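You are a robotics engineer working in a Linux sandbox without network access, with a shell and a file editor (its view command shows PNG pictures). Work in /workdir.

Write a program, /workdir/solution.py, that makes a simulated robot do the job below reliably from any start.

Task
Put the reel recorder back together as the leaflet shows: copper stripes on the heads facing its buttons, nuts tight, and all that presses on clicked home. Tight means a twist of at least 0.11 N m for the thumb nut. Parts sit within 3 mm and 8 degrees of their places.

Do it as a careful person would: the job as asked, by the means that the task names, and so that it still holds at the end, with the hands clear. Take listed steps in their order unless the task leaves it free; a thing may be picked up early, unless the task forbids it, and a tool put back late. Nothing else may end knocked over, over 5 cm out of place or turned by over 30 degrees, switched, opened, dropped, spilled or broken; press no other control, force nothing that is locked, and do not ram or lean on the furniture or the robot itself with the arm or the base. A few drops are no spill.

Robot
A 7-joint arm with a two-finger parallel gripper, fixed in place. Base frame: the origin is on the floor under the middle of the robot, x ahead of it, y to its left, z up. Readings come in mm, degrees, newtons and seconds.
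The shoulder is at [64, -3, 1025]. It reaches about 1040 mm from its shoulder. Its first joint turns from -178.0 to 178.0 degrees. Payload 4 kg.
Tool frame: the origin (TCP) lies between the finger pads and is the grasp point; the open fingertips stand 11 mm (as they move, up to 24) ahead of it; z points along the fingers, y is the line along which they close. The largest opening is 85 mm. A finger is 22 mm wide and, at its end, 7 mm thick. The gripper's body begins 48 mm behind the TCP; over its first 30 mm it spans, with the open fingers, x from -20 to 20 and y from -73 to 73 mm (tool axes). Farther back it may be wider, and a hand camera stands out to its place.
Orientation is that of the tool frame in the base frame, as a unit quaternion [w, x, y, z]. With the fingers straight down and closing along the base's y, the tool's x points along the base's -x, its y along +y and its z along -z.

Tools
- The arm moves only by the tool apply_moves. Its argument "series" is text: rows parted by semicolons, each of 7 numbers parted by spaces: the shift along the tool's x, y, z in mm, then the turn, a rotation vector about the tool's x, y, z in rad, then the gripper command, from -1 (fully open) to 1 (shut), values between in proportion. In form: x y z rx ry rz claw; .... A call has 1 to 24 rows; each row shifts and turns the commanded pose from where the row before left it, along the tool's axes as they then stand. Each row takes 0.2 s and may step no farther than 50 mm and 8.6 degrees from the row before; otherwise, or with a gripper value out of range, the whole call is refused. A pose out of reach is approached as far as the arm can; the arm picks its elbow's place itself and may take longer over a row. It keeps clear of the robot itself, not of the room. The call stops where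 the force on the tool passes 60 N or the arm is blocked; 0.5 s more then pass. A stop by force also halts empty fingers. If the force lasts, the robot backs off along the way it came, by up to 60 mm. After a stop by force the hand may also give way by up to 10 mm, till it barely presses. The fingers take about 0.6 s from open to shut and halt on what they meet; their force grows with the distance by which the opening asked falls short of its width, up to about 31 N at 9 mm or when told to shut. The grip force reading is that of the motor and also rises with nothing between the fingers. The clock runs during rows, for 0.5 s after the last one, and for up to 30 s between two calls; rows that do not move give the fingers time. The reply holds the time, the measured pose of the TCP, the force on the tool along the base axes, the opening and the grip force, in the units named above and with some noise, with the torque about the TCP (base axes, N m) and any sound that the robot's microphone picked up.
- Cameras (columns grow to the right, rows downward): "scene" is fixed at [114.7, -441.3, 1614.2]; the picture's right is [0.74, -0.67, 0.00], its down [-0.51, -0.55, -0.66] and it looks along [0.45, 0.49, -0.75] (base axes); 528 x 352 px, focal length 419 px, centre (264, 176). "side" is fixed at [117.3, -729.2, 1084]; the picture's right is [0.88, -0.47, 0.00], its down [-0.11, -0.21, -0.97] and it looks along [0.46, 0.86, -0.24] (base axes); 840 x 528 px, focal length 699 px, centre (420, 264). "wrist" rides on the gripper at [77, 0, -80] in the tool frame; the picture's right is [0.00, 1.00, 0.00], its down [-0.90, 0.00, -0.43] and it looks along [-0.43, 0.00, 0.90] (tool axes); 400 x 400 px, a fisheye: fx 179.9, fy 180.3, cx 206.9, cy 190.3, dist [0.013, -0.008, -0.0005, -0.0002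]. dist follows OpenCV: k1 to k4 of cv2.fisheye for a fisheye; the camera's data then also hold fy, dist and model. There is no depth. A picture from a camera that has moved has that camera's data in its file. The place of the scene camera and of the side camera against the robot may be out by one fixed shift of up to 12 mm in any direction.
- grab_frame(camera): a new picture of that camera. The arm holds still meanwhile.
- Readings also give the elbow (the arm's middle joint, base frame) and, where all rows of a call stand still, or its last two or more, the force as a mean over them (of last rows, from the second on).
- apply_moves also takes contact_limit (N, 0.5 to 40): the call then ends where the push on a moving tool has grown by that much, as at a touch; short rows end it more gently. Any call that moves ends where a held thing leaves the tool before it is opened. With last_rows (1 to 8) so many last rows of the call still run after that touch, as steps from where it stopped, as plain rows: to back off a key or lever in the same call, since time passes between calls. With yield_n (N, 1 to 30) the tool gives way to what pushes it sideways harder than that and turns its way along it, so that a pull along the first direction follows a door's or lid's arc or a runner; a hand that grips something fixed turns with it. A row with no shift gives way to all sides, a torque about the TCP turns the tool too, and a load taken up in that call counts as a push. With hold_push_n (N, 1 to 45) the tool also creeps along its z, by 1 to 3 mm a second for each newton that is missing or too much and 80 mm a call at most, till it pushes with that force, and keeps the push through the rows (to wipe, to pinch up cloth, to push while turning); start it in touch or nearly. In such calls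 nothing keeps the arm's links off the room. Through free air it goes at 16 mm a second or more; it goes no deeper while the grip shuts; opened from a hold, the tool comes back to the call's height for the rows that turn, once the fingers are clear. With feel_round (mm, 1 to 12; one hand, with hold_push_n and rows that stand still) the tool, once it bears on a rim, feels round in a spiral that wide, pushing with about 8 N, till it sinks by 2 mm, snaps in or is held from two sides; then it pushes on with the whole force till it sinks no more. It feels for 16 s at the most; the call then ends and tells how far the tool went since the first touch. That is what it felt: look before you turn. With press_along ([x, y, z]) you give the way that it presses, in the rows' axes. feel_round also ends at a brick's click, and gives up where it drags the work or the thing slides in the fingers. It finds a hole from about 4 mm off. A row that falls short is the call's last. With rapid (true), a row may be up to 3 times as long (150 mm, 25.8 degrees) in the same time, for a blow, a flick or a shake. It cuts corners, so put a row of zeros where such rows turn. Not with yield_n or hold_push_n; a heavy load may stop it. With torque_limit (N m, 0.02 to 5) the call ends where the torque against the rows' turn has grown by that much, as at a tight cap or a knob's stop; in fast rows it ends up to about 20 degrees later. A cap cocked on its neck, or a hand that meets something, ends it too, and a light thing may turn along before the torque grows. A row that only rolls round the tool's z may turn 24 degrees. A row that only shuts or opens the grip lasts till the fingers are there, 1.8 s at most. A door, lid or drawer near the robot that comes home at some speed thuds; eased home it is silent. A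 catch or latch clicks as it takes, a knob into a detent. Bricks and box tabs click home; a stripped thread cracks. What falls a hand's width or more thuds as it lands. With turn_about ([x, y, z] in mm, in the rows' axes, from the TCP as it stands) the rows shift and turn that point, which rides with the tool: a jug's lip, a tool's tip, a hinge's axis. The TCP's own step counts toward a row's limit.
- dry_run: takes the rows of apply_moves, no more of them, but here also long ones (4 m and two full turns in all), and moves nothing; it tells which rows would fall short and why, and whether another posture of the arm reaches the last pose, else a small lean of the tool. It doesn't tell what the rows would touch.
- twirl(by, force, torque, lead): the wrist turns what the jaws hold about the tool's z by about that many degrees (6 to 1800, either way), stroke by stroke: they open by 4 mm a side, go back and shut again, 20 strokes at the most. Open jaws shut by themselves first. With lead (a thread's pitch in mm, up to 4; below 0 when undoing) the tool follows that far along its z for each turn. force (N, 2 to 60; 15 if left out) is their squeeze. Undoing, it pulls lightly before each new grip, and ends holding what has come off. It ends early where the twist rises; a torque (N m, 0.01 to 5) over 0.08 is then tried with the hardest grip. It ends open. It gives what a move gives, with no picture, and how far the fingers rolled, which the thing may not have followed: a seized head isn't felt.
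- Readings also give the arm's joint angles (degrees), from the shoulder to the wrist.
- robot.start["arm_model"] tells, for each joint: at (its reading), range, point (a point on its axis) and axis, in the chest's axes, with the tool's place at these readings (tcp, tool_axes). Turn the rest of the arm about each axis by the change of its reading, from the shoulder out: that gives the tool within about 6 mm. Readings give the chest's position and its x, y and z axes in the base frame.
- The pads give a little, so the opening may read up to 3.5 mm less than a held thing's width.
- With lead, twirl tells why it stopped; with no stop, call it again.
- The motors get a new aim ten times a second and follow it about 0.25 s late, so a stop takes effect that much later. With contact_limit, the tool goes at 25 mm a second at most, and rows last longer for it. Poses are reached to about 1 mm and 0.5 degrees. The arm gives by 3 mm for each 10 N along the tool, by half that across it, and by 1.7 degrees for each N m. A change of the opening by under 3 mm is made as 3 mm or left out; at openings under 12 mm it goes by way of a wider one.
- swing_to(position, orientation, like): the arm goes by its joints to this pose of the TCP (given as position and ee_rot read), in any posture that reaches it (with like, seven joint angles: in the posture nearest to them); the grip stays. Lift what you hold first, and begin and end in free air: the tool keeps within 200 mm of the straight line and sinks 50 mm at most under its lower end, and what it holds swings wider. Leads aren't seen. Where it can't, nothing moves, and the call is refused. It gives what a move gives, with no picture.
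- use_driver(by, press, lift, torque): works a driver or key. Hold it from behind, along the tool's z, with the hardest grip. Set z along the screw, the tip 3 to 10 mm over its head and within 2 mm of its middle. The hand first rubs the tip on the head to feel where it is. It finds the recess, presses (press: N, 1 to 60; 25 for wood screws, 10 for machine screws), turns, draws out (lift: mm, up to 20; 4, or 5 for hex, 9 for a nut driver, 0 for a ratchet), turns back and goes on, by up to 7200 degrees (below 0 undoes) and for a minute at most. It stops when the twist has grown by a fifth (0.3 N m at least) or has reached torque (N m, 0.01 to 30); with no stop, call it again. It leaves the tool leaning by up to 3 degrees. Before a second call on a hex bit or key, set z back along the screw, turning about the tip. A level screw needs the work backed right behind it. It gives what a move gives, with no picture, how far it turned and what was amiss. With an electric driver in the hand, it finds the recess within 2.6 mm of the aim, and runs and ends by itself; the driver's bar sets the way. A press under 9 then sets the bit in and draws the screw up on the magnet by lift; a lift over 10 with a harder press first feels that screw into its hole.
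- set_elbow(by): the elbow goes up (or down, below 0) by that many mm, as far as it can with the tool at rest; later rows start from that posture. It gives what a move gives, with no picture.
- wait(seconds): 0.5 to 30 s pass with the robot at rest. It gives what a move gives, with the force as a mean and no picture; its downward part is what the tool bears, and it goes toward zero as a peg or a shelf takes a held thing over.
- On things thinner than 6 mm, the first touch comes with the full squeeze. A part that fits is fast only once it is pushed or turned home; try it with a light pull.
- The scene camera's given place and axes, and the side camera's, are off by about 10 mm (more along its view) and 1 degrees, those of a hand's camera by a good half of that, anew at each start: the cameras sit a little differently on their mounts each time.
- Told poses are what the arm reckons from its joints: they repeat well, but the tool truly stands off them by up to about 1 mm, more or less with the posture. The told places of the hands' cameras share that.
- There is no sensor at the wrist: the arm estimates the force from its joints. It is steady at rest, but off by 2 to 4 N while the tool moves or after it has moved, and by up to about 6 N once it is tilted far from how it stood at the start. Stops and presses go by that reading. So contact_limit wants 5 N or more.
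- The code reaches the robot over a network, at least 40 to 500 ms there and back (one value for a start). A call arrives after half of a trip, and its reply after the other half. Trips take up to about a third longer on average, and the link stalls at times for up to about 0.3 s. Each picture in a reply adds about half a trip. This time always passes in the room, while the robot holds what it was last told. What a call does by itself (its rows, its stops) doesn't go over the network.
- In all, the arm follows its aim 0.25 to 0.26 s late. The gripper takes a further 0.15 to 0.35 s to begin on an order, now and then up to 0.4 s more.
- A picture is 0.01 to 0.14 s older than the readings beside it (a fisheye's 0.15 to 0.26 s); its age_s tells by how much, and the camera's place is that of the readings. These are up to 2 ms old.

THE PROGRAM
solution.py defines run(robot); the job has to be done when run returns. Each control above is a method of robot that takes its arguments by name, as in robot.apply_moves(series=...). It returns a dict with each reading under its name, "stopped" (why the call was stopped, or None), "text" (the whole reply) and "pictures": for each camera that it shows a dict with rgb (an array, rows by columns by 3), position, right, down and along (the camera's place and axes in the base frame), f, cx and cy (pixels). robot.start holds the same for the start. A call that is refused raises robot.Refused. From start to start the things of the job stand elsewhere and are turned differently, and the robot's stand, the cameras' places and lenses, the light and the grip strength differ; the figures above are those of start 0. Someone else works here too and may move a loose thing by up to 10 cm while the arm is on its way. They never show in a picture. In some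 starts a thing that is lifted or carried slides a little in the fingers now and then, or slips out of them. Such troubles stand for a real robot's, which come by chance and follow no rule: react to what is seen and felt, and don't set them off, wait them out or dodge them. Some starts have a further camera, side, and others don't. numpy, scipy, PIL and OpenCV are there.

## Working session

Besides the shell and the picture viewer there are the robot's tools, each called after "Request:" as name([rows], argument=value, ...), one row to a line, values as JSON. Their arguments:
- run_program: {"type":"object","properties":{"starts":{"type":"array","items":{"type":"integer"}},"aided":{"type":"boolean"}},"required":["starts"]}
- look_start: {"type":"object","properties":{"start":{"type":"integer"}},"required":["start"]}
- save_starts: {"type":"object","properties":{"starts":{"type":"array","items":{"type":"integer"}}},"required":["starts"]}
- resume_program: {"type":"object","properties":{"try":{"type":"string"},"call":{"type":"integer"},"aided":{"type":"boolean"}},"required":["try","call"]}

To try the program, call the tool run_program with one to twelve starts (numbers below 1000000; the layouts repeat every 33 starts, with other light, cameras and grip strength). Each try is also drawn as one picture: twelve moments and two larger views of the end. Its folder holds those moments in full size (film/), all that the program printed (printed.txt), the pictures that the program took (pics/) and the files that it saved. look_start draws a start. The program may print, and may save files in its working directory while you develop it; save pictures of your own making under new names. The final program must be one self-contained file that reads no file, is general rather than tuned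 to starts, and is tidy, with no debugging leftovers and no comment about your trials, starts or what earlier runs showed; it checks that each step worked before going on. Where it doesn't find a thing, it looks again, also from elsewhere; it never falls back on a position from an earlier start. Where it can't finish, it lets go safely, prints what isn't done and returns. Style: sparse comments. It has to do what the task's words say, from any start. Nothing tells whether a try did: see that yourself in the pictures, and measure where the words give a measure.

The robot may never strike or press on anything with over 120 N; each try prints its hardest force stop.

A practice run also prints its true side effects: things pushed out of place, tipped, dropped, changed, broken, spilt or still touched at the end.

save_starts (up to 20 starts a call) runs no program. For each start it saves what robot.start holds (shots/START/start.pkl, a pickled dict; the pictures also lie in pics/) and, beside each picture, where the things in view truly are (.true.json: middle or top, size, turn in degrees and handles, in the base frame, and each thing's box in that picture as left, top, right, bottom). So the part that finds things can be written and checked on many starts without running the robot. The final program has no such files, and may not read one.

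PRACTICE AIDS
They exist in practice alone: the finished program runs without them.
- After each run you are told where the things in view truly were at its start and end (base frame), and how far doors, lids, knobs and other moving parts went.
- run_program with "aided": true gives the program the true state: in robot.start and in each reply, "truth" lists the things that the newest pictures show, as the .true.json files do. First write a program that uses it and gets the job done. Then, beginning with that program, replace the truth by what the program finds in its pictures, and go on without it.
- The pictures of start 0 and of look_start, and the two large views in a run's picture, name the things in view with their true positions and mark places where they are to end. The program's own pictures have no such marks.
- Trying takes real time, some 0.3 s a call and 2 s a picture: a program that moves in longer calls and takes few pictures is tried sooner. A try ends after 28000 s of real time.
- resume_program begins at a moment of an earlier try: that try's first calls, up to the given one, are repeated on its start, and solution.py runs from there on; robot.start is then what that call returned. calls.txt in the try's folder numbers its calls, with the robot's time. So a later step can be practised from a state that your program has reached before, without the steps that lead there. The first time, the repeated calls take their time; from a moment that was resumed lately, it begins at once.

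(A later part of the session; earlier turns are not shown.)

```bash
cd /workdir && cat src/f_seeing.py src/g_grasp.py
```

```text
# ---------------------------------------------------------------- seeing parts

LEAST_MATCH = 0.3


def tones(rgb):
    logs = np.log(rgb + 6)
    return np.stack([logs[..., 0] - logs[..., 1], logs[..., 2] - logs[..., 1], logs.mean(-1)], -1)


def likelihood(deviation, spread):
    """The log likelihood of a colour, with heavy tails and a floor for colours that nothing explains."""
    density = (1 + ((deviation / spread) ** 2).sum(-1) / 8) ** -5.5 / (14 * np.prod(spread, -1))
    return np.log(density + 0.08)


class Glimpse:
    """What a view shows round one spot, as a small pinhole picture weighed against the bare table."""

    def __init__(self, view, terrain, centre, half, step, others, wide=False):
        self.view, self.half = view, int(half / step)
        self.range = np.linalg.norm(centre - view.camera.p)
        self.camera = Pose(view.camera.p, align(view.camera.R[:, 2], centre - view.camera.p) @ view.camera.R)
        self.focal, self.weight = self.range / step, (view.focal[0] / self.range) ** 2
        rays = plan_grid(Pose(np.zeros(3), self.camera.R), (self.half, self.half), 1, self.focal)
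        rgb, self.free = view.lookup(view.camera.p + rays)
        self.colour = tones(rgb) - terrain.tint(view)
        behind = terrain.backdrop(view.camera.p, rays)
        expected, room = BACKDROPS[behind], behind == ROOM
        self.free[behind == PRINT] = 0
        if not wide and centre[2] < terrain.deck.p[2] - 20:
            self.free[crosses(view.camera.p, rays, terrain.deck, 0, centred(np.add(DECK_HALF, 1)))] = 0
        if room.any():
            expected[room] = np.median(self.colour[room], 0)
        blur = self.range / view.focal[0] / step
        expected = cv2.GaussianBlur(expected, (0, 0), blur)
        deviation = self.colour - expected
        plain = (np.linalg.norm(deviation[..., :2], axis=-1) < 0.08) & (self.free > 0.5) & ~room
        light = np.r_[np.median(deviation[plain, :2], 0), np.percentile(deviation[plain, 2], 60)] if plain.mean() > 0.05 else 0
        self.colour, deviation = np.float32(self.colour - light), deviation - light
        change = cv2.morphologyEx(expected, cv2.MORPH_GRADIENT, np.ones((2 * int(blur + 1) + 1,) * 2))
        shadow = np.clip(-deviation[..., 2:], 0, 1)
        spread = [0.04, 0.04, 0.12] + 0.35 * change + shadow * [0.07, 0.07, 0.3] + room[..., None] * [0.05, 0.05, 0.3]
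        self.bare = np.float32(likelihood(deviation, spread))
        self.ignore(other for other in others if np.linalg.norm(other.pose.p - centre) < other.kind.radius + 2 * half)

    def ignore(self, parts):
        for part in parts:
            cv2.fillConvexPoly(self.free, cv2.convexHull(np.round(self.project(part.cloud)).astype(np.int32)), 0)
        self.stacks = {}

    def project(self, points):
        local = self.camera.inverse @ points
        return local[..., :2] * self.focal / np.maximum(local[..., 2:], 10) + self.half

    def evidence(self, material):
        """Per pixel, how much likelier the lit and the unlit material are than the bare table."""
        lit, lit_spread, unlit, unlit_spread = np.float32(MATERIALS[material])
        odds = np.dstack([likelihood(self.colour - lit, lit_spread), likelihood(self.colour - unlit, unlit_spread)])
        odds = np.maximum(odds, odds[..., ::-1] - 2) - self.bare[..., None]
        if material == 'chrome':
            odds[..., 1] = np.logaddexp(odds[..., 1], 0) - 0.4
        return 3 * np.tanh(odds / 4) * self.free[..., None]

    def signs(self, material):
        return np.maximum(self.evidence(material)[..., 0], 0)

    def score(self, kind, places, turns, count):
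        """The evidence for a part at each of many poses."""
        points, normals, materials, area = kind.surface(count)
        names, index = np.unique(materials, return_inverse=True)
        key, size = tuple(names), 2 * self.half + 1
        if key not in self.stacks:
            self.stacks[key] = np.vstack([self.evidence(name) for name in names])
        offset = ((places - self.camera.p) @ self.camera.R).astype(np.float32)
        local = (self.camera.R.T @ turns).astype(np.float32) @ points.T + offset[..., None]
        scale = np.float32(self.focal) / local[:, 2]
        column, row = [np.clip(local[:, i] * scale + self.half, 0, size - 1) for i in (0, 1)]
        odds = cv2.remap(self.stacks[key], column, row + (index * size).astype(np.float32), cv2.INTER_LINEAR)
        to_eye = unit(self.camera.p - places).astype(np.float32)
        facing = (to_eye[:, None] @ turns.astype(np.float32))[:, 0] @ normals.T
        upward = turns[:, 2].astype(np.float32) @ normals.T
        mirrored = 2 * facing * upward - to_eye[:, 2:]
        lit = np.clip(np.where(np.isin(names, METALS)[index], 2 * mirrored + 0.3, 1.3 * upward - 0.1), 0, 1)
        return (np.maximum(facing, 0) * (odds[..., 1] + lit * (odds[..., 0] - odds[..., 1]))).sum(1) * area * self.weight

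    def spill(self, kind, pose):
        """How far the part's colour goes on beyond its outline."""
        outside = np.ones(self.free.shape, np.uint8)
        cv2.fillConvexPoly(outside, cv2.convexHull(np.round(self.project(pose @ kind.cloud)).astype(np.int32)), 0)
        away = cv2.distanceTransform(outside, cv2.DIST_L2, 3) * self.range / self.focal
        ring = (away > 3) & (away < 9)
        return self.signs(kind.body)[ring].sum() / (self.free[ring].sum() + 20)

    def area(self, kind, pose):
        """How much of a part is in the picture."""
        points, normals, _, area = kind.surface(300)
        facing = np.maximum(normals @ pose.R.T @ unit(self.camera.p - pose.p), 0)
        return facing @ sample(self.free, self.project(pose @ points)) * area * self.weight


def match(kind, pose, glimpse):
    """The mean evidence per pixel for a part at a pose."""
    return glimpse.score(kind, pose.p[None], pose.R[None], 600)[0] / (glimpse.area(kind, pose) + 20)


def climb(value, places, turns, spread, rounds, rng, keep=8, brood=120):
    """Random search for the poses of highest value; spread holds the first shifts (3) and turns (3)."""
    values = value(places, turns)
    for shrink in np.geomspace(1, 0.2, rounds):
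        best = np.argsort(-values)[:keep]
        parents = rng.choice(best, brood)
        change = rng.normal(size=(brood, 6)) * spread * shrink * rng.choice([0, 0.4, 1, 1], (brood, 6))
        young = places[parents] + change[:, :3], spin(np.radians(change[:, 3:])) @ turns[parents]
        values = np.r_[values[best], value(*young)]
        places, turns = np.vstack([places[best], young[0]]), np.vstack([turns[best], young[1]])
    best = values.argmax()
    return values[best], Pose(places[best], turns[best])


def fit_part(kind, glimpses, terrain, near, within, detail=1200):
    """The resting pose near a place that best explains the glimpses."""
    rng = np.random.default_rng(0)
    lifts = (PEDESTAL, 0) if kind in (FULL_REEL, EMPTY_REEL) else (0,)
    standing, lying = [np.eye(3)], [turn('x', 90)] + [turn('x', -90), turn('y', 90), turn('y', -90)] * (not kind.round)
    postures = [(standing, 0, lift, 1.0) for lift in lifts] + [(standing, 22, 0, 0.95)]
    if kind.radius < 20:
        postures += [(lying, 0, 0, 0.95), ([turn('x', 180)], 0, 0, 0.8), (lying, 15, 0, 0.85)]

    def valuer(lean, lift, count):
        def value(places, turns):
            sunk = terrain.settle(kind, places, turns, lean > 0)
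            places[:, 2] += lift
            score = sum(glimpse.score(kind, places, turns, count) for glimpse in glimpses)
            return score - abs(score) * np.clip((sunk - lift) / 20, 0, 0.25 if lean else 0.5)
        return value

    found = []
    for bases, lean, lift, trust in postures:
        count = 200 if kind.round and bases is standing and not lean else 600
        turns = spin(rng.uniform(0, 2 * np.pi, (count, 1)) * UP) @ np.array(bases)[rng.integers(len(bases), size=count)]
        turns = spin(np.radians(rng.normal(size=(count, 3)) * [lean, lean, 0])) @ turns
        places = near + rng.uniform(-within, within, (count, 3)) * [1, 1, 0]
        spread = np.array([2.5, 2.5, 0, lean / 2, lean / 2, 20])
        score, pose = climb(valuer(lean, lift, 260), places, turns, spread, 6, rng)
        found.append((score * trust, pose, lean, lift, trust, spread))
    found.sort(key=lambda option: -option[0])
    parts = []
    for score, pose, lean, lift, trust, spread in found[:3]:
        if not parts or score > 0.85 * found[0][0]:
            score, pose = climb(valuer(lean, lift, detail), pose.p[None], pose.R[None], spread / 3, 6, rng, 4, 60)
            area = sum(glimpse.area(kind, pose) for glimpse in glimpses)
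            parts.append((score * trust, score, area, pose))
    _, score, area, pose = max(parts, key=lambda option: option[0])
    if kind.two_faced:
        # A part that has toppled off the board has its top away from it.
        local = terrain.board.inverse @ pose.p
        outward = terrain.board.R @ (local - np.clip(local, (-430, -150, -99), (430, 150, 99)))
        pose = kind.like(pose, Pose(pose.p, align(UP, UP + unit(outward))))
    score -= 1.5 * area * np.mean([glimpse.spill(kind, pose) for glimpse in glimpses])
    return Part(kind, pose, score, score / (area + 20))


def best_views(views, terrain, point, count):
    """The nearest views that show a point unhidden."""
    ring = point + np.array([level(a) * 10 for a in range(0, 360, 90)])
    clear = [view for view in views if view.lookup(ring)[1].min() > 0.5 and terrain.shows(view.camera.p, point)]
    clear.sort(key=lambda view: np.linalg.norm(view.camera.p - point) * (1 + angle(view.camera.p - point, UP) / 150))
    return clear[:count]


def find_parts(views, terrain, wanted, known):
    """Looks for the wanted kinds all over the views, the big ones first."""
    found, wide = [], []
    for view in views:
        ahead = unit(view.camera.R[:, 2] - UP)
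        middle = view.camera.p + ahead * (terrain.board.p[2] - view.camera.p[2]) / ahead[2]
        far = np.linalg.norm(middle - view.camera.p)
        wide.append(Glimpse(view, terrain, middle, 1.5 * far, far / 150, known, wide=True))
    floor = plan_grid(terrain.board.shifted(terrain.board.R[:, 1] * 90), (TABLE_BOX[1] - 30, 300), 3)
    floor[..., 2] += terrain.ground[terrain.cells(floor)[0]]
    for least, most in ((60, 99), (20, 60), (0, 20)):
        kinds = [kind for kind in wanted if least < kind.radius <= most]
        options = []
        for spot, likely in hot_spots(wide, floor, kinds):
            views_of = best_views(views, terrain, spot, 3)
            half = max(kind.radius for kind in likely) + 20
            glimpses = [Glimpse(view, terrain, spot, half, half / 45, known + found) for view in views_of]
            if glimpses:
                fits = {kind: fit_part(kind, glimpses, terrain, spot, 5 + kind.radius / 6, 600) for kind in likely}
                options.append((fits, sum(glimpse.weight for glimpse in glimpses)))
        chosen = assign(options, kinds)
        for glimpse in wide:
            glimpse.ignore(chosen)
        found += chosen
    return found


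def hot_spots(wide, floor, kinds):
    """Places where the colours of these kinds gather, each with the kinds that it may be."""
    heats, peaks = {}, []
    for kind in dict.fromkeys(kinds):
        points = floor + UP * (0.75 * kind.size[2] + PEDESTAL * (kind.radius > 60))
        total, weight = 0.0, 0.05
        for glimpse in wide:
            pixels = glimpse.project(points)
            near = (200 / np.linalg.norm(points - glimpse.camera.p, axis=-1)) ** 4
            total = total + near * sample(glimpse.signs(kind.body), pixels)
            weight = weight + near * sample(glimpse.free, pixels)
        heat = cv2.GaussianBlur(total / weight, (0, 0), kind.radius / 6)
        heats[kind] = ndimage.maximum_filter(heat, int(kind.radius / 4) * 2 + 1)
        peaks += [(heat[top], top, points[top]) for top in map(tuple, np.argwhere((heat == heats[kind]) & (heat > 0.3)))]
    spots = []
    for _, top, point in sorted(peaks, key=lambda peak: -peak[0]):
        if all(np.linalg.norm((spot - point)[:2]) > 10 for spot, _ in spots):
            spots.append((point, [kind for kind in heats if heats[kind][top] > 0.2]))
    return spots[:2 * len(kinds) + 6]


def assign(options, kinds):
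    """Shares the spots out among the kinds so that most is explained and no two parts overlap."""
    gains = np.array([[fits[kind].score / weight if kind in fits and fits[kind].match > LEAST_MATCH else 0
                       for kind in kinds] for fits, weight in options]).reshape(len(options), len(kinds))
    while True:
        pairs = sorted(zip(*linear_sum_assignment(-gains)), key=lambda pair: -gains[pair])
        parts = [(pair, options[pair[0]][0][kinds[pair[1]]]) for pair in pairs if gains[pair] > 0]
        clashes = [pair for i, (pair, part) in enumerate(parts) for _, other in parts[:i]
                   if np.linalg.norm(part.pose.p - other.pose.p) < 0.75 * (part.kind.half[1] + other.kind.half[1])]
        if not clashes:
            return [part for _, part in parts]
        gains[clashes[0][0], [kind is kinds[clashes[0][1]] for kind in kinds]] = 0

# ---------------------------------------------------------------- planning grips

HUBS = {FULL_REEL: 58.0, EMPTY_REEL: 45.0}
STANDOFF = 42.0


@dataclass
class Grip:
    """held is the part in the tool's frame; goal and pitch are the tool's where the part is put."""
    held: Pose
    width: float
    opening: float
    goal: Pose
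    pitch: float

    def on(self, part):
        return part.pose @ self.held.inverse


def backed(tool, distance):
    return tool.shifted(-tool.R[:, 2] * distance)


def grip_widths(kind):
    """The headings, in the part's frame, from which the fingers can close on it, and its width there."""
    if kind in HUBS:
        return [(heading + extra, HUBS[kind]) for heading in (90, -90) for extra in (0, 15, -15)]
    if kind.round:
        return [(heading, kind.size[0]) for heading in range(0, 360, 15)]
    return [(0, kind.size[1]), (90, kind.size[0]), (180, kind.size[1]), (270, kind.size[0])]


def slacks(width):
    """How much wider than a part the fingers may come at it, the best first."""
    return (8,) if width == HUBS[FULL_REEL] else (85 - width,) if width > 70 else (14, 7)


def holding(heading, pitch, width, aside, beyond):
    """A part in the tool's frame, with the fingertips that far beyond its middle."""
    return Pose(np.array([aside, 0, tip_ahead(width) - beyond]), hand(heading, pitch).T)


def contact(kind, held, width):
    """How many millimetres of the part's height lie between the pads."""
    axis = held @ (np.linspace(0.5 - kind.half[2], kind.half[2] - 0.5, 24)[:, None] * UP)
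    return ((abs(axis[:, 0]) < 10.5) & (axis[:, 2] < tip_ahead(width))).mean() * (kind.size[2] - 1)


@lru_cache(None)
def relays(kind, heading, width, pitch):
    """Ways to hold a part at this pitch and set it down, standing if that can be: cost, aside, beyond, pitch of the hand."""
    settles, ends, ways = 0.45 * np.degrees(np.arctan2(kind.half[1], kind.half[2])), [], []
    for put in range(-40, 55, 10):
        left = abs(wrap(pitch - put))
        if left <= settles:
            ends.append((0.025 * abs(put) + 0.06 * left, put))
        elif abs(left - 90) <= (0 if kind.round else 20):
            ends.append((0.025 * abs(put) + 9 + 0.1 * abs(left - 90), put))
    corners = np.array([[-11, 0, tip_ahead(width)], [11, 0, tip_ahead(width)]])
    for (end, put), aside, beyond in product(sorted(ends)[:2], (0, 3, -3, 6, -6, 8, -8), np.arange(-3.5, 10, 1.5)):
        held, upward = holding(heading, pitch, width, aside, beyond), hand(0, put)[2]
        length = contact(kind, held, width)
        drop = ((held @ kind.surface(100)[0]) @ upward).min() - (corners @ upward).min() + 1
        if length > 3.2 and drop < 5:
            ways.append((end + 0.5 * max(drop, 0) + 18 / min(length, 9) + 0.12 * abs(aside), aside, beyond, put))
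    return ways


class Planner:
    """Finds grips and places for a part that is left out of the terrain."""

    def __init__(self, arm, terrain):
        self.arm, self.terrain = arm, terrain
        self.failed = []

    def strain(self, tool):
        return 0.01 * abs(self.arm.roll(tool)) + 0.04 * max(abs(self.arm.roll(tool)) - 95, 0)

    def room(self, tool, width, extras, margin=2):
        """The first of these extra openings with which the hand can come to a pose and close, else None."""
        gap = self.terrain.tool_gap
        if any(np.linalg.norm(tool.p - bad.p) < 4 and (tool.R * bad.R).sum() > 2.85 for bad in self.failed):
            return None
        if gap(tool, width, 1) > 0.7 and self.arm.reaches(tool) and self.arm.reaches(backed(tool, STANDOFF)):
            for extra in extras:
                if all(gap(backed(tool, back), width + extra, margin) > 0.7 for back in (0, 8, 20)):
                    return width + extra
        return None

    def to_seat(self, part, seat):
        """A grip from above that takes a standing part straight to its seat."""
        kind, options = part.kind, []
        pitches = (0, 7, -7, 14, -14, 21, -21) if kind in HUBS else (0,)
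        for (heading, width), pitch, short in product(grip_widths(kind), pitches, (1.3, 3.7, 6, 9)):
            held = holding(heading, pitch, width, 0, min(kind.half[2], 9) - short - 11 * np.sin(np.radians(abs(pitch))))
            tool = part.pose @ held.inverse
            if width < 70 and contact(kind, held, width) > 4 and self.arm.reaches(tool):
                cost = 0.5 * short + 0.2 * abs(pitch) + self.strain(tool) + 3 * (kind in HUBS and heading % 90 > 0)
                options.append((cost, held, width, tool, pitch))
        best = (np.inf, None)
        for cost, held, width, tool, pitch in sorted(options, key=lambda option: option[0]):
            if cost > best[0]:
                break
            opening = self.room(tool, width, slacks(width))
            goals = self.seatings(kind, seat, held, width) if opening else []
            if goals:
                cost += (opening < width + 8) + self.strain(goals[0])
                best = min(best, (cost, Grip(held, width, opening, goals[0], pitch)), key=lambda option: option[0])
        return best[1]

    def seatings(self, kind, seat, held, width):
        """The tool's poses with the part at its seat, the easiest first."""
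        def fits(yaw):
            return self.room(seat @ flat(0, 0, 0, yaw) @ held.inverse, width, (8 if kind is NUT else 4,), 1)

        yaws = np.arange(0, 360, 360 / (kind.symmetry or 24))
        if kind is NUT and not all(self.terrain.tool_gap(seat @ flat(0, 0, 0, yaw) @ held.inverse, width + 8, 1) > 0.7 for yaw in yaws):
            return []
        yaws = [yaw for yaw in yaws if fits(yaw) and (kind.symmetry != 4 or fits(yaw + 90) or fits(yaw - 90))]
        if kind in HUBS and not yaws:
            yaws = [yaw for yaw in range(0, 360, 30) if fits(yaw)]
        goals = [seat @ flat(0, 0, 0, yaw) @ held.inverse for yaw in yaws]
        return sorted(goals, key=(lambda goal: abs(self.arm.roll(goal) - 90)) if kind is NUT else self.strain)

    def clearings(self, near, radius):
        """Free places on the mat within easy reach, the best first."""
        terrain = self.terrain
        away = cv2.distanceTransform((terrain.heights == 0).astype(np.uint8), cv2.DIST_L2, 3)
        deck = cv2.distanceTransform((terrain.heights < 40).astype(np.uint8), cv2.DIST_L2, 3)
        points = plan_grid(terrain.board, MAT_HALF, 8).reshape(-1, 3)
        cells, _ = terrain.cells(points)
        out = np.linalg.norm((points - self.arm.shoulder)[:, :2], axis=1)
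        worth = (np.minimum(away[cells] - radius, 55) + 0.3 * np.minimum(deck[cells], 130)
                 - 0.25 * np.maximum(abs(out - 480) - 70, 0) - 0.04 * np.linalg.norm(points - near, axis=1))
        worth[(away[cells] < radius + 12) | (out > 690) | (out < 280)] = -np.inf
        places = []
        while len(places) < 5 and worth.max() > -np.inf:
            places.append(points[worth.argmax()])
            worth[np.linalg.norm(points - places[-1], axis=1) < 50] = -np.inf
        return places

    def put_down(self, kind, held, width, pitch, places):
        """A tool pose of that pitch which sets the part on one of these places."""
        for place in places:
            goals = []
            for heading in range(0, 360, 30):
                R = hand(heading, pitch)
                lowest = min(((held @ kind.cloud) @ R[2]).min(), (gripper_points(round(width))[0] @ R[2]).min() - 0.8)
                goals.append(Pose(place - R @ held.p * [1, 1, 0] + UP * (0.4 - lowest), R))
            lying = abs((goals[0] @ held).R[2, 2]) < 0.5
            for goal in sorted(goals, key=lambda goal: self.strain(goal) + 5 * lying * abs(
                    (goal @ held).R[:, 2] @ unit((place - self.arm.shoulder) * [1, 1, 0]))):
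                if self.room(goal, width, slacks(width)[:1]):
                    return goal
        return None

    def to_clearing(self, part):
        """A grip that moves a part to a free place, standing it up as far as one turn of the hand can."""
        kind, options = part.kind, []
        for (heading, width), pitch in product(grip_widths(kind), range(-180, 180, 10)):
            tool = Pose(part.pose.p, part.pose.R @ hand(heading, pitch))
            lean, askew = angle(tool.R[:, 2], -UP), abs(tool.R[2, 1])
            if lean < 52 and askew < 0.45 and self.arm.reaches(tool, -25):
                base = 0.025 * lean + 4 * askew + self.strain(tool) + 2 * (width > 70 or kind in HUBS and heading % 90 > 0)
                options += [(base + cost, heading, pitch, width, *way)
                            for cost, *way in relays(kind, 0 if kind.round else heading, width, pitch)]
        places, best = self.clearings(part.pose.p, kind.radius), (np.inf, None)
        for cost, heading, pitch, width, aside, beyond, put in sorted(options):
            if cost > best[0] or not places:
                break
            held = holding(heading, pitch, width, aside, beyond)
            opening = self.room(part.pose @ held.inverse, width, slacks(width))
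            cost += 1.5 * (opening == width + 7)
            goal = self.put_down(kind, held, width, put, places) if opening and cost < best[0] else None
            if goal:
                best = (cost, Grip(held, width, opening, goal, put))
        return best[1]
```

```bash
cd /workdir && cat src/h_job.py src/i_job.py
```

```text
# ---------------------------------------------------------------- the bench

OVERVIEWS = [[(400, 0, 0), (400, 150, 70), (400, -150, -70)], [(520, 0, 0), (430, 330, 50), (430, -330, -50)]]
SURVEY = [(u, -150) for u in (-420, -250, -85, 85, 250, 420)] + [(420, 90), (240, 90), (-240, 90), (-420, 90)]
WIDER_SURVEY = [(-480, -20), (-330, -40), (-380, 260), (-170, -120), (0, -130), (170, -120), (330, -40), (480, -20), (380, 260)]


class Bench:
    """What is known of the board, the deck and the parts, and the looking that keeps it true."""

    def __init__(self, arm):
        self.arm = arm
        self.loose, self.seated, self.stands = [], [], []
        self.terrain, self.surveyed = None, False

    def overview(self):
        """Finds board, deck and leaflet from high up."""
        arm, views = self.arm, []
        arm.rise(1130)
        arm.unwind(Pose(np.array([400.0, 0, 1130]), hand(0, 20)))
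        for stations in OVERVIEWS:
            for x, y, heading in stations:
                arm.go(Pose(np.array([x, y, 1130.0]), hand(heading, 20)))
                views.append(arm.look())
            board = self.terrain.board if self.terrain else spot_board(views, np.array([450, 0, 749.0]))
            deck, _, agree = fit_outline(views, spot_deck(views, board), DECK_EDGES, [6, 4, 2], free_height=not self.terrain)
            if agree > 100:
                self.chart(board, deck, views)
                return views
        raise Trouble('the deck is not in sight')

    def chart(self, board, deck, views=None):
        if self.terrain:
            moved = deck @ self.terrain.deck.inverse
            for part in self.seated:
                part.pose = moved @ part.pose
        leaflet = spot_leaflet(views, Terrain(board, deck)) if views else self.terrain.leaflet
        self.terrain = Terrain(board, deck, leaflet)
        self.pilot, self.planner = Pilot(self.arm, self.terrain), Planner(self.arm, self.terrain)
        self.update()

    def others(self, part=None):
        return [other for other in self.loose + self.seated + self.stands if other is not part]

    def covered(self, part):
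        return any(other.cloud[:, 2].min() > part.pose.p[2] and
                   np.linalg.norm((other.cloud - part.pose.p)[:, :2], axis=1).min() < part.kind.radius + 2
                   for other in self.loose)

    def update(self, without=None, unknown=False):
        """Puts the parts into the terrain; with unknown, anything may lie anywhere."""
        self.terrain.place([part.cloud for part in self.others(without)], 36 if unknown else 0)

    def deck_view(self, held=()):
        """A view for the deck's edges, with the parts that may hide them blanked."""
        view = self.arm.look()
        view.hide([part.cloud for part in self.others()] + list(held))
        return view

    def take_stock(self, wanted):
        self.surveyed = False
        self.calibrate()
        self.survey(wanted)
        self.surveyed = True

    def calibrate(self):
        """Learns how the wrist camera sits from views all round the deck."""
        arm, overview, views = self.arm, self.overview(), []
        board, deck = self.terrain.board, self.terrain.deck
        self.update(unknown=True)
        out = bearing(deck.p - arm.shoulder)
        for heading, pitch, roll in [(0, 25, 0), (0, -20, 0), (0, 0, 22), (75, 20, 0), (130, -15, 0),
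                                     (-75, -15, 0), (-75, 20, 0), (0, 0, -22)]:
            R = hand(out + heading, pitch, roll)
            pose = Pose(deck.p - level(out) * 25 - R[:, 2] * 100, R)
            pose = pose.shifted(arm.excess(pose, 15))
            if self.pilot.headroom(pose, None, 12) > 10:
                with suppress(Trouble):
                    self.pilot.travel(pose)
                    views.append(self.deck_view())
        if len(views) < 4:
            raise Trouble('too few views of the deck')
        deck, arm.camera_error, agree = fit_outline(views, deck, DECK_EDGES, [12, 8, 5, 3, 2, 2], np.zeros(10), True)
        if agree < 90 * len(views):
            raise Trouble('the views of the deck disagree')
        for view in overview:
            view.correct(arm.camera_error)
        board, _, _ = fit_outline(overview, flat(*board.p[:2], deck.p[2] - DECK_HEIGHT, board.yaw), BOARD_EDGES, [6, 3])
        self.chart(board, deck, overview + views)

    def tour(self, points, distance=185):
        views = []
        self.update(unknown=True)
        for point in points:
            with suppress(Trouble):
                views.append(self.pilot.look_at(point, UP + 0.15 * unit(self.arm.shoulder - point), distance))
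        return views

    def survey(self, wanted):
        """Takes stock of all loose parts anew."""
        board = self.terrain.board
        views = self.tour([board @ (u, v, 30) for u, v in SURVEY])
        board, _, _ = fit_outline(views, board, BOARD_EDGES, [4, 2])
        self.chart(board, self.terrain.deck)
        self.loose = []
        self.search(views, wanted)
        if self.missing(wanted):
            views += self.tour([board @ (u, v, 30) for u, v in WIDER_SURVEY], 160)
            views += self.tour([self.terrain.deck @ (u, 0, 40) for u in (-80, 80)], 140)
            self.search(views, wanted)
        if not self.stands:
            self.stands = [Part(STAND, flat(*part.pose.p[:2], board.p[2] + STAND.half[2], 0))
                           for part in self.loose if part.kind in HUBS and part.pose.p[2] > board.p[2] + PEDESTAL]
        self.update()

    def missing(self, wanted):
        left = list(wanted)
        for part in self.loose:
            with suppress(ValueError):
                left.remove(part.kind)
        return left

    def search(self, views, wanted):
        self.loose += find_parts(views, self.terrain, self.missing(wanted), self.others())
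        self.update()

    def search_near(self, point, wanted):
        """Looks for missing parts round a point, then everywhere."""
        out, ground = bearing(point - self.arm.shoulder), self.terrain.ground_at(point)
        points = [np.r_[point[:2], ground + 30] + level(out + a) * 65 for a in (180, 60, -60)]
        self.search(self.tour(points, 170), wanted)
        if self.missing(wanted):
            self.survey(wanted)

    def glimpse(self, view, part):
        half = part.kind.radius + 16
        return Glimpse(view, self.terrain, part.pose.p, half, max(0.7, half / 65), self.others(part))

    def refit(self, part, view):
        """Moves a part to where its close views show it; forgets it where this new one does not."""
        part.views = part.views[-4:] + (view,)
        glimpses = [self.glimpse(view, part) for view in part.views]
        fitted = fit_part(part.kind, glimpses, self.terrain, part.pose.p, 5)
        if fitted.match < LEAST_MATCH or match(part.kind, fitted.pose, glimpses[-1]) < -0.3:
            self.loose.remove(part)
            raise Lost('the %s is no longer where it lay' % part.kind.name, part.pose.p)
        part.pose, part.match = part.kind.like(fitted.pose, part.pose), fitted.match

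    def inspect(self, part):
        """Looks closely at a part, from several sides unless it plainly stands on even ground."""
        out, doubted = bearing(part.pose.p - self.arm.shoulder), part.pose.tilt > 1
        for aside in (60, -60, 180):
            toward = UP + 0.6 * level(out + aside)
            if part.pose.tilt > 55:
                toward = UP + 0.85 * np.sign(aside) * part.pose.R[:, 2]
            self.update()
            with suppress(NoView):
                self.refit(part, self.pilot.look_at(part.pose.p, toward if aside != 180 else UP, 135 + part.kind.radius / 2))
                doubted |= part.pose.tilt > 1 or part.match < 1.2 or self.terrain.uneven(part.pose.p, part.kind.radius + 3)
                if not doubted:
                    break
        self.update(part)

# ---------------------------------------------------------------- the job

# Parts that only slide onto a post, and how far the post reaches above their seat.
SLIDING = {GUIDE: 21, PINCH: 21, REEL_TABLE: 36, FULL_REEL: 26, EMPTY_REEL: 26}
# The twists asked for in turn; the lower one is for fingers that slip short of the higher.
NUT_TWISTS, NUT_PITCH = (0.19, 0.19, 0.19, 0.15, 0.15), 1.0
ATTEMPTS = 10


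class Job:
    def __init__(self, robot):
        self.arm = Arm(robot)
        self.bench = Bench(self.arm)
        self.todo = list(STEPS)
        self.carried = None

    @property
    def wanted(self):
        return [kind for kind, _ in self.todo]

    def seat(self):
        kind, (u, v, foot) = self.todo[0]
        return self.bench.terrain.deck @ flat(u, v, foot + kind.half[2], 0)

    def work(self):
        failures, lost_at = 0, None
        while self.todo:
            try:
                if self.carried:
                    self.set_aside()
                if not self.bench.surveyed or failures == ATTEMPTS // 2:
                    self.bench.take_stock(self.wanted)
                elif lost_at is not None:
                    self.bench.search_near(lost_at, self.wanted)
                lost_at = None
                self.fetch()
                self.fit()
                failures = 0
            except (Trouble, self.arm.robot.Refused) as trouble:
                failures += 1
                if failures == ATTEMPTS:
                    raise
                print('%s: %s; trying again' % (self.wanted[0].name, trouble))
                if isinstance(trouble, Lost):
                    lost_at = trouble.place

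    def withdraw(self):
        """Sets down whatever is held, and takes the hand well clear."""
        arm = self.arm
        if self.carried:
            with suppress(Trouble):
                self.set_aside()
        if self.carried:
            arm.ease(arm.pose.shifted(-UP * 400), 8)
            self.release(min(arm.opening + 8, 85))
        arm.rise(1080)

    # Taking and putting down.

    def fetch(self):
        """Takes the next part in a grip that suits its seat, moving it or its neighbours first where needed."""
        bench, kind, seat = self.bench, self.wanted[0], self.seat()
        if kind not in [part.kind for part in bench.loose]:
            bench.survey(self.wanted)
        choice = [part for part in bench.loose if part.kind is kind]
        if not choice:
            raise Trouble('it is nowhere in sight')
        part = min(choice, key=lambda part: np.linalg.norm(part.pose.p - seat.p))
        for _ in range(6):
            bench.inspect(part)
            grip = part.pose.tilt < 3 and not bench.covered(part) and bench.planner.to_seat(part, seat)
            if grip:
                return self.pick(part, grip)
            self.shift(part, [])
        raise Trouble('it will not stand')

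    def shift(self, part, spared):
        """Moves a part to a free place, or else the neighbour that is in its way."""
        bench = self.bench
        grip = not bench.covered(part) and bench.planner.to_clearing(part)
        if grip:
            self.pick(part, grip)
            return self.put_down(grip.goal)
        gaps = {other: np.linalg.norm(other.cloud - part.pose.p, axis=1).min()
                for other in bench.loose if other not in spared + [part]}
        if len(spared) > 1 or min(gaps.values(), default=np.inf) > 70:
            bench.planner.failed.clear()
            raise Trouble('there is no way to grip the %s' % part.kind.name)
        neighbour = min(gaps, key=gaps.get)
        bench.inspect(neighbour)
        self.shift(neighbour, spared + [part])

    def pick(self, part, grip):
        """Takes a part after a last look from just above it."""
        arm, bench, before = self.arm, self.bench, part.pose
        arm.asked = grip.opening
        bench.update()
        bench.pilot.travel(backed(grip.on(part), STANDOFF))
        bench.refit(part, arm.look())
        bench.update(part)
        if angle(before.R[:, 2], part.pose.R[:, 2]) > 12 or bench.terrain.tool_gap(grip.on(part), grip.opening, 1) < -1.5:
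            raise Trouble('the %s lies otherwise than it seemed' % part.kind.name)
        arm.go(backed(grip.on(part), STANDOFF - 12))
        self.clasp(part, grip, 14, 15)
        bench.loose.remove(part)

    def clasp(self, part, grip, lift, pull):
        """Closes on a part and lifts it; lets go and backs away if anything feels wrong."""
        arm, tool, part.views = self.arm, grip.on(part), ()
        if arm.ease(tool) or np.linalg.norm(arm.pose.p - tool.p) < 1.5:
            arm.grip(0)
            if -4.5 < arm.opening - grip.width < 2 and arm.ease(arm.pose.shifted(UP * lift), pull):
                self.carried = part, grip
                return
        self.bench.planner.failed.append(tool)
        self.release(grip.opening)
        raise Trouble('the grip on the %s failed' % part.kind.name)

    def check_hold(self):
        if self.arm.opening < 3:
            self.carried = None
            raise Lost('it slipped out of the fingers', self.arm.pose.p)

    def carry(self, goal):
        part, grip = self.carried
        self.bench.pilot.travel(goal, grip.held @ part.kind.surface(300)[0])
        self.check_hold()

    def release(self, opening):
        arm = self.arm
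        arm.grip(opening)
        self.carried = None
        arm.ease(backed(arm.pose, 12))
        arm.go(backed(arm.pose, 25))

    def put_down(self, goal):
        arm, (part, grip) = self.arm, self.carried
        self.carry(goal.shifted(UP * 32))
        arm.ease(goal, 8)
        part.pose = arm.pose @ grip.held
        if part.pose.tilt < 45:
            part.pose = Pose(part.pose.p, align(part.pose.R[:, 2], UP) @ part.pose.R)
        self.bench.loose.append(part)
        self.release(grip.width + slacks(grip.width)[0])
        self.bench.update()

    def set_aside(self):
        arm, planner, (part, grip) = self.arm, self.bench.planner, self.carried
        arm.grip(0)
        self.check_hold()
        self.bench.update()
        goal = planner.put_down(part.kind, grip.held, grip.width, grip.pitch, planner.clearings(arm.pose.p, part.kind.radius))
        if not goal:
            raise Trouble('there is no free place for the %s' % part.kind.name)
        self.put_down(goal)

    # Fitting.

    def fit(self):
        """Puts the carried part on its seat and makes sure that it is home."""
        arm, bench, (part, grip) = self.arm, self.bench, self.carried
        kind, arm.clicked = part.kind, False
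        goal = self.insert()
        tight = kind is NUT and self.tighten()
        self.release(grip.width + (10 if kind is NUT else 5))
        part.pose = goal @ grip.held
        if not arm.clicked or kind is NUT:
            proud = self.press_home(part, goal.yaw)
            if proud < -2.5:
                raise Lost('it fell off its seat', part.pose.p)
            if proud > 2.2 or not (tight if kind is NUT else arm.clicked or kind in SLIDING):
                self.take_back(part, grip, proud)
                raise Trouble('it did not go home')
        bench.seated.append(part)
        bench.planner.failed.clear()
        bench.update()
        self.todo.pop(0)

    def hover(self, goal):
        """Brings the carried part over its seat, and returns the goal as corrected by a look from there."""
        arm, bench, (part, grip) = self.arm, self.bench, self.carried
        self.carry(goal.shifted(UP * (14 - bench.terrain.gap(goal @ grip.held @ part.kind.cloud, 2))))
        local = bench.terrain.deck.inverse @ goal
        view = bench.deck_view([arm.pose @ grip.held @ (part.kind.cloud * 1.2)])
        return fit_outline([view], bench.terrain.deck, DECK_EDGES, [4, 2, 2], near=local.p[:2])[0] @ local

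    def insert(self):
        """Lowers the carried part onto its seat, feeling for it where needed; returns the tool's pose there."""
        arm, (part, grip) = self.arm, self.carried
        kind, goals = part.kind, [grip.goal]
        if kind.symmetry == 4:
            # A cap's socket is oblong, and hidden.
            goals += [goal for goal in self.bench.planner.seatings(kind, self.seat(), grip.held, grip.width)
                      if abs(goal.R[:, 0] @ grip.goal.R[:, 0]) < 0.5][:1]
        for reach, goal in product((3, 5), goals):
            goal = self.hover(goal)
            above = goal.shifted(UP * (arm.pose.p[2] - goal.p[2]))
            arm.go(above.shifted(-UP * 2))
            arm.ease(goal.shifted(-UP), 7)
            if self.enter(kind, goal, reach) or arm.opening < 3:
                return goal
            arm.ease(above, 40)
        raise Trouble('it does not go onto its seat')

    def enter(self, kind, goal, reach):
        """From the first touch on; tells whether the part is on far enough to be let go."""
        arm = self.arm
        if kind is NUT:
            if reach > 3 or arm.pose.p[2] - goal.p[2] > 7.5:
                arm.push_down(8, [STILL] * 3, feel_round=reach)
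            arm.push_down(6, [[0, 0, 0, 0, 0, np.radians(15)]] * 12)
            start = arm.pose
            arm.go(start.shifted(UP * 12), 2, contact_limit=11)
            return arm.pose.p[2] - start.p[2] < 3
        if kind not in SLIDING:
            arm.push_down(30, [STILL] * 3, feel_round=reach)
            return arm.clicked or arm.pose.p[2] - goal.p[2] < 4
        if arm.pose.p[2] - goal.p[2] > SLIDING[kind] / 2:
            arm.push_down(9, [STILL] * 3, feel_round=reach)
        return arm.pose.p[2] - goal.p[2] < SLIDING[kind] - 7

    def tighten(self):
        """Runs a nut down; tells whether the twist rose to that of a tight one."""
        arm = self.arm
        for twist in NUT_TWISTS:
            arm.note(arm.robot.twirl(by=1800, lead=NUT_PITCH, torque=twist))
            if 'torque asked' in (arm.stopped or ''):
                return True
        return False

    def unscrew(self):
        arm = self.arm
        for _ in range(4):
            arm.note(arm.robot.twirl(by=-1800, lead=-NUT_PITCH, torque=0.4))
            if arm.stopped:
                break
        arm.asked = 0

    def press_home(self, part, heading):
        """Bears on a part with the fingertips, and tells how far it then stands proud."""
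        arm, kind = self.arm, part.kind
        opening = min(0.6 * kind.size[0], 16) if kind in SLIDING else 0
        top = Pose(part.pose.p + UP * (kind.half[2] + tip_ahead(opening)), hand(heading))
        self.bench.pilot.travel(top.shifted(UP * (SLIDING.get(kind, 14) + 8)))
        arm.grip(opening)
        arm.ease(top.shifted(-UP * 7), 6)
        proud = arm.pose.p[2] - top.p[2]
        if kind is not NUT and proud > (1.5 if kind in SLIDING else -2.5):
            arm.push_down(15 if kind in SLIDING or proud > 9 else 45, [STILL] * 12)
            if not arm.clicked and kind not in SLIDING and proud < 9:
                arm.send([np.r_[0, 0, by, 0, 0, 0] for by in (1, 1, 1, 1, 0, 0, -4)])
            proud = max(arm.pose.p[2] - top.p[2], -2)
        arm.go(arm.pose.shifted(UP * 40), 10)
        return proud

    def take_back(self, part, grip, proud):
        arm = self.arm
        part.pose = part.pose.shifted(UP * max(proud, 0))
        grip.opening = grip.width + 5
        arm.asked = grip.opening
        arm.go(backed(grip.on(part), STANDOFF))
        if part.kind is NUT:
            arm.ease(grip.on(part))
            self.unscrew()
            part.pose = arm.pose @ grip.held
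        self.clasp(part, grip, SLIDING.get(part.kind, 22) + 10, 40)


def run(robot):
    job = Job(robot)
    try:
        job.work()
        print('The recorder is together.')
    except (Trouble, robot.Refused) as trouble:
        print('Stopped at the %s: %s. Not fitted: %s.' % (job.wanted[0].name, trouble, ', '.join(k.name for k in job.wanted)))
    job.withdraw()
```

```bash
cd /workdir && cat build.sh src_dev/log.py src_dev/state.py src_dev/full.py src_dev/x3.py dev2.py rep.py; sed -n 1,80p dev.py
```

```text
#!/bin/bash
cd /workdir; cat src/*.py > sol.py
if [ -n "$1" ]; then cat sol.py src_dev/log.py src_dev/state.py src_dev/$1.py > solution.py; else cp sol.py solution.py; fi
python3 -c "import solution"

import pickle as _pk, time as _tm
class Logged:
    def __init__(s,r):
        s.r=r; s.start=r.start; s.Refused=r.Refused; s.log=[('start',{}, {k:v for k,v in r.start.items() if k!='pictures'})]; s.t0=_tm.time(); s.n=0; s.tr=0
        s.f=open('calls_full.txt','w')
    def __getattr__(s,name):
        def call(**k):
            t=_tm.time()
            r=getattr(s.r,name)(**k); s.n+=1; s.tr+=_tm.time()-t
            s.log.append((name,k,{a:b for a,b in r.items() if a not in('pictures',)}))
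            if 'position' in r:
                print(s.n,name,{a:(b if a!='series' else b.count(';')+1) for a,b in k.items()},'t',r['t'],'p',r['position'],'F',r['ft_force'],'w',r['gripper_width'],'j',[int(j) for j in r['joint angles']],r.get('heard',''),(r['stopped'] or '')[:110],
                  {a:b for a,b in r.items() if a not in ['stopped','text','t','position','ee_rot','ft_force','torque','gripper_width','grasp_force','joint angles','elbow',"joints allow a turn about the tool's z of",'chest position','chest axes','truth','pictures','mean force','stops so far','heard'] and 'stopped' not in a} or '',file=s.f,flush=True)
            else: print(s.n,name,k if name=='grab_frame' else r['text'][:200],file=s.f,flush=True)
            return r
        return call
    def save(s,**extra):
        _pk.dump(dict(log=s.log,**extra),open('log.pkl','wb')); print('real %.0f s, in calls %.0f s'%(_tm.time()-s.t0,s.tr))

BYNAME={k.name:k for k in [k for k,_ in STEPS]+[STAND]}
def P2(p): return (p.p,p.R)
def dump(job,tag):
    b=job.bench; T=b.terrain; L=lambda ps:[(p.kind.name,P2(p.pose)) for p in ps]
    st=dict(error=job.arm.camera_error,mount=P2(job.arm.mount),board=P2(T.board),deck=P2(T.deck),leaflet=P2(T.leaflet),loose=L(b.loose),seated=L(b.seated),stands=L(b.stands),todo=len(job.todo),asked=job.arm.asked,
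      carried=job.carried and (job.carried[0].kind.name,P2(job.carried[1].held),job.carried[1].width,job.carried[1].opening,P2(job.carried[1].goal),job.carried[1].pitch),geo=(job.arm.shoulder,job.arm.upper,job.arm.fore,job.arm.wrist))
    _pk.dump(st,open('state_%03d_%s.pkl'%(job.arm.robot.n,tag),'wb')); return st
def restore(robot,f):
    st=_pk.load(open(f,'rb')); job=Job.__new__(Job); a=job.arm=Arm.__new__(Arm); a.robot=robot; a.clicked=False
    a.shoulder,a.upper,a.fore,a.wrist=st['geo']; a.mount=Pose(*st['mount']); a.camera_error=st['error']; a.asked=st['asked']
    if 'position' in robot.start: a.note(robot.start)
    else: a.note(robot.wait(seconds=.5))
    b=job.bench=Bench(a); L=lambda ps:[Part(BYNAME[n],Pose(*p)) for n,p in ps]
    b.loose,b.seated,b.stands=L(st['loose']),L(st['seated']),L(st['stands']); b.terrain=Terrain(Pose(*st['board']),Pose(*st['deck']),Pose(*st['leaflet'])); b.chart(b.terrain.board,b.terrain.deck); b.surveyed=True
    job.todo=STEPS[len(STEPS)-st['todo']:]; c=st['carried']
    job.carried=c and (Part(BYNAME[c[0]],a.pose@Pose(*c[1])),Grip(Pose(*c[1]),c[2],c[3],Pose(*c[4]),c[5] if len(c)>5 else 0))
    return job

# tracing: goes to trace.txt, not to the printed output
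_T=open('trace.txt','w')
def tr(job,*a): print(job.arm.robot.n,*a,file=_T,flush=True)
def _wrap(cls,name,after,before=None):
    f=getattr(cls,name)
    def g(self,*a,**k):
        if before: before(self,*a)
        try: r=f(self,*a,**k)
        except Trouble as e:
            tr(self,'!!',name,type(e).__name__,e); raise
        if after: after(self,r,*a)
        return r
    setattr(cls,name,g)
def _d(p): return '%s p%s tilt %.0f yaw %.0f m %.2f'%(p.kind.name,p.pose.p.round(1),p.pose.tilt,p.pose.yaw,p.match)
def _bf(j): dump(j,'fetch_'+j.wanted[0].name.replace(' ','_')); tr(j,'== fetch',j.wanted[0].name,'real %.0f'%(_tm.time()-j.arm.robot.t0))
_wrap(Job,'fetch',None,_bf)
_wrap(Job,'fit',None,lambda j:dump(j,'fit'))
_wrap(Job,'pick',lambda j,r,p,g:tr(j,'picked',_d(p),'w',j.arm.opening,'held',g.held.p.round(1),'pitch',g.pitch))
_wrap(Job,'put_down',lambda j,r,g:tr(j,'put down at',g.p.round(0)))
_wrap(Job,'hover',lambda j,r,g:tr(j,'hover shift',(r.p-g.p)[:2].round(1),'w',j.arm.opening))
_wrap(Job,'enter',lambda j,r,k,g,reach:tr(j,'  entered',r,'h %.1f'%(j.arm.pose.p[2]-g.p[2]),(j.arm.pose.p-g.p)[:2].round(1),'click',j.arm.clicked,'F',j.arm.force.round(0)),
   lambda j,k,g,reach:tr(j,'  touch h %.1f'%(j.arm.pose.p[2]-g.p[2]),'click',j.arm.clicked))
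_wrap(Job,'tighten',lambda j,r:tr(j,'  tighten',r,j.arm.stopped))
_wrap(Job,'press_home',lambda j,r,p,h:tr(j,'  proud %.1f'%r,'click',j.arm.clicked))
_wrap(Job,'take_back',lambda j,r,*a:tr(j,'  taken back'))
_wrap(Job,'set_aside',None)
_wrap(Bench,'refit',lambda b,r,p,v:tr(b,'  refit',len(p.views),_d(p)))
_wrap(Bench,'search',lambda b,r,v,w:tr(b,'search',len(v),'views; missing',[k.name for k in b.missing(w)],'min match %.2f'%min([p.match for p in b.loose]+[9])))
_wrap(Bench,'calibrate',lambda b,r:tr(b,'calibrated',b.arm.camera_error.round(1),b.terrain.deck.p.round(1),round(b.terrain.deck.yaw,2)))
_final=run

def run(robot):
    robot=Logged(robot)
    try: _final(robot)
    finally: robot.save()

def run(robot):
    robot=Logged(robot); robot.n=209; job=restore(robot,'/workdir/runs/013_start14/state_209_thumb_nut.pkl')
    try:
        part,grip=job.carried; grip.goal=job.bench.planner.seatings(NUT,job.seat(),grip.held,grip.width)[0]
        job.fit(); job.work(); job.withdraw()
    finally:
        robot.save()
from dev import *
import dev
BYNAME={k.name:k for k in [k for k,_ in STEPS]+[STAND]}
class Try:
    """a run folder; n = call number as in trace.txt"""
    def __init__(s,d,n0=0):
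        s.d=d=d if d.startswith('runs') else 'runs/'+d; s.log=pickle.load(open(d+'/log.pkl','rb'))['log']; s.n0=n0
        w=85; s.shots={}
        for n,(name,k,r) in enumerate(s.log):
            w=r.get('gripper_width',w)
            if name=='grab_frame': s.shots[n+n0]=w
        fs=sorted(int(os.path.basename(f).split('_')[0]) for f in glob.glob(d+'/pics/*_wrist.png'))
        s.file=dict(zip(sorted(s.shots)[::-1],fs[::-1]))
        s.states={int(os.path.basename(f).split('_')[1]):f for f in glob.glob(d+'/state_*.pkl')}
    def state(s,n): return pickle.load(open(s.states[max([k for k in s.states if k<=n] or [min(s.states)])],'rb'))
    def job(s,n):
        st=s.state(n); job=Job.__new__(Job); a=job.arm=Arm.__new__(Arm); a.clicked=False
        a.shoulder,a.upper,a.fore,a.wrist=st['geo']; a.mount=Pose(*st['mount']); a.camera_error=st['error']; a.asked=st['asked']
        a.note([r for _,_,r in s.log[:n-s.n0+1] if 'position' in r][-1])
        b=job.bench=Bench(a); L=lambda ps:[Part(BYNAME[n],Pose(*p)) for n,p in ps]
        b.loose,b.seated,b.stands=L(st['loose']),L(st['seated']),L(st['stands']); b.terrain=Terrain(Pose(*st['board']),Pose(*st['deck']),Pose(*st['leaflet'])); b.chart(b.terrain.board,b.terrain.deck)
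        job.todo=STEPS[len(STEPS)-st['todo']:]; c=st['carried']
        job.carried=c and (Part(BYNAME[c[0]],a.pose@Pose(*c[1])),Grip(Pose(*c[1]),c[2],c[3],Pose(*c[4]),c[5]))
        return job
    def view(s,n):
        st=s.state(n); return View(getpic(s.d,s.file[n]),Pose(*st['mount']),s.shots[n],st['error'])
    def truth(s,n,name=''):
        for _,_,r in s.log[n-s.n0::-1]:
            if r.get('truth'): return [t for t in r['truth'] if name in t['name']]
    def sheet(s,ns,out='v/s.png',cols=4,size=400):
        ims=[]
        for n in ns:
            im=cv2.resize(u8(s.view(n).rgb),(size,size)); cv2.putText(im,str(n),(2,14),0,.5,(255,255,0)); ims.append(im)
        save(ims,out,cols)
def save(ims,out='v/s.png',cols=4):
    ims=ims+[np.zeros_like(ims[0])]*(-len(ims)%cols)
    Image.fromarray(np.vstack([np.hstack(ims[i:i+cols]) for i in range(0,len(ims),cols)])).save(out)
"""summary of the runs with this prefix: true end errors and troubles"""
from dev2 import *
import re
TN={'full reel':'full tape reel','empty reel':'empty tape reel','knob':'control knob','red cap':'red button cap','green cap':'green button cap'}
for d in sorted(glob.glob('runs/%s_start*'%sys.argv[1]),key=lambda d:int(d.split('start')[1])):
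    T=open(d+'/trace.txt').read(); P=open(d+'/printed.txt').read()
    touch=[float(x) for x in re.findall(r'proud (-?[\d.]+)',T)]
    print(d[5:],'DONE' if 'is together' in P else 'FAIL','calls',T.splitlines()[-1].split()[0],'moves',T.count('put down'),'noentry',T.count('entered False'),'back',T.count('taken back'),'proud %.1f..%.1f'%(min(touch+[9]),max(touch+[-9])),'trouble',P.count('trying again'),'slips',P.count('slipped'),
      'minmatch',min(re.findall(r'picked.* m ([\d.]+)',T)+['9']),re.findall(r"missing (\[.+?\])",T)[:2] or '',re.findall('real \d+',P))
from sol import *
import pickle,json,glob,os,sys,time
from PIL import Image
from vis import grid
np.set_printoptions(precision=2,suppress=True,linewidth=170)
def getpic(d,n,cam='wrist'):
    p=json.load(open(f'{d}/pics/{n:03d}_{cam}.json')); p['rgb']=np.array(Image.open(f'{d}/pics/{n:03d}_{cam}.png').convert('RGB')); return p
class Run:
    def __init__(s,d):
        s.d=d; s.data=pickle.load(open(d+'/log.pkl','rb')); s.log=s.data['log']; st=dict(s.log[0][2],pictures={'wrist':getpic(d,0)})
        class R: start=st
        s.arm=Arm(R); s.shots=[]; w=85
        for n,(name,k,r) in enumerate(s.log):
            w=r.get('gripper_width',w)
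            if name=='grab_frame' and k['camera']=='wrist': s.shots.append((n,w))
        s.files=sorted(int(os.path.basename(f).split('_')[0]) for f in glob.glob(d+'/pics/*_wrist.png'))[1:]
        s.files=s.files[-len(s.shots):]
        s.error=s.data.get('error',np.zeros(10))
    def view(s,i,error=None):
        n,w=s.shots[i]; v=View(getpic(s.d,s.files[i]),s.arm.mount,w,s.error if error is None else error); v.n=n; return v
    def at(s,n,error=None):
        return s.view([a for a,b in s.shots].index(n),error)
    def truth(s,upto=None):
        T={}
        for name,k,r in s.log[:upto]:
            for t in r.get('truth') or []:
                key=[q for q in T if q[0]==t['name'] and np.linalg.norm(np.array(q[1])-t['centre'])<5]
                T[key[0] if key else (t['name'],tuple(t['centre']))]=t
        return list(T.values())
def u8(a): return np.clip(a,0,255).astype(np.uint8)
def patch(v,c,half=40,px=160):
    """virtual pinhole picture round point c (up = world up as far as possible)"""
    d=unit(c-v.camera.p); right=unit(np.cross(d,UP)); down=np.cross(d,right)
    a=np.linspace(-half,half,px); x,y=np.meshgrid(a,a)
    pts=c+x[...,None]*right+y[...,None]*down
    return cv2.remap(v.rgb,v.project(pts).astype(np.float32),None,cv2.INTER_CUBIC)
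RUNS=['runs/011_start2']+['runs/012_start%d'%i for i in (0,6,9,16,25,28)]
def frames(r): return Pose(*r.data['board']),Pose(*r.data['deck'])
KINDS={'reel table':REEL_TABLE,'full tape reel':FULL_REEL,'empty tape reel':EMPTY_REEL,'guide roller':GUIDE,'pinch roller':PINCH,'reel keeper':KEEPER,'control knob':KNOB,'thumb nut':NUT,'erase head':ERASE_HEAD,'play head':PLAY_HEAD}
def terr(r):
    board,deck=frames(r); return Terrain(board,deck,board@flat(0,200,-9,0))
def draw(v,part,half=None,px=130,text=None):
    c=part.pose.p; half=half or part.kind.radius*1.1+12
    im=u8(patch(v,c,half,px)).copy()
    d=unit(c-v.camera.p); right=unit(np.cross(d,UP)); down=np.cross(d,right); D=np.linalg.norm(c-v.camera.p)
    def pr(P):
        q=P-v.camera.p; return (np.c_[q@right,q@down]*D/(q@d)[:,None]/half+1)*(px-1)/2
    pts,nrm,_,_=part.kind.surface(3000); P=part.pose@pts
    for sel,col in ((slice(None),(255,0,255)),(nrm[:,2]>.99,(0,255,255))):
        cv2.polylines(im,[cv2.convexHull(np.round(pr(P[sel])*16).astype(np.int32))],True,col,1,cv2.LINE_AA,4)
    if not part.kind.round: cv2.circle(im,tuple(np.round(pr((part.pose@[0,-part.kind.half[1],part.kind.half[2]])[None])[0]).astype(int)),2,(255,255,0),-1)
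    cv2.putText(im,text or '%s %.1f %d'%(part.kind.name[:7],part.match,part.pose.tilt),(2,10),0,.35,(255,255,0)); return im
ALL=RUNS+['runs/009_start%d'%i for i in (5,14,24)]
def load_run(d):
    r=Run(d)
    if 'board' in r.data: board,deck=frames(r)
    else: r.error,deck,board=pickle.load(open(d+'/cal.pkl','rb'))
    return r,board,deck
```

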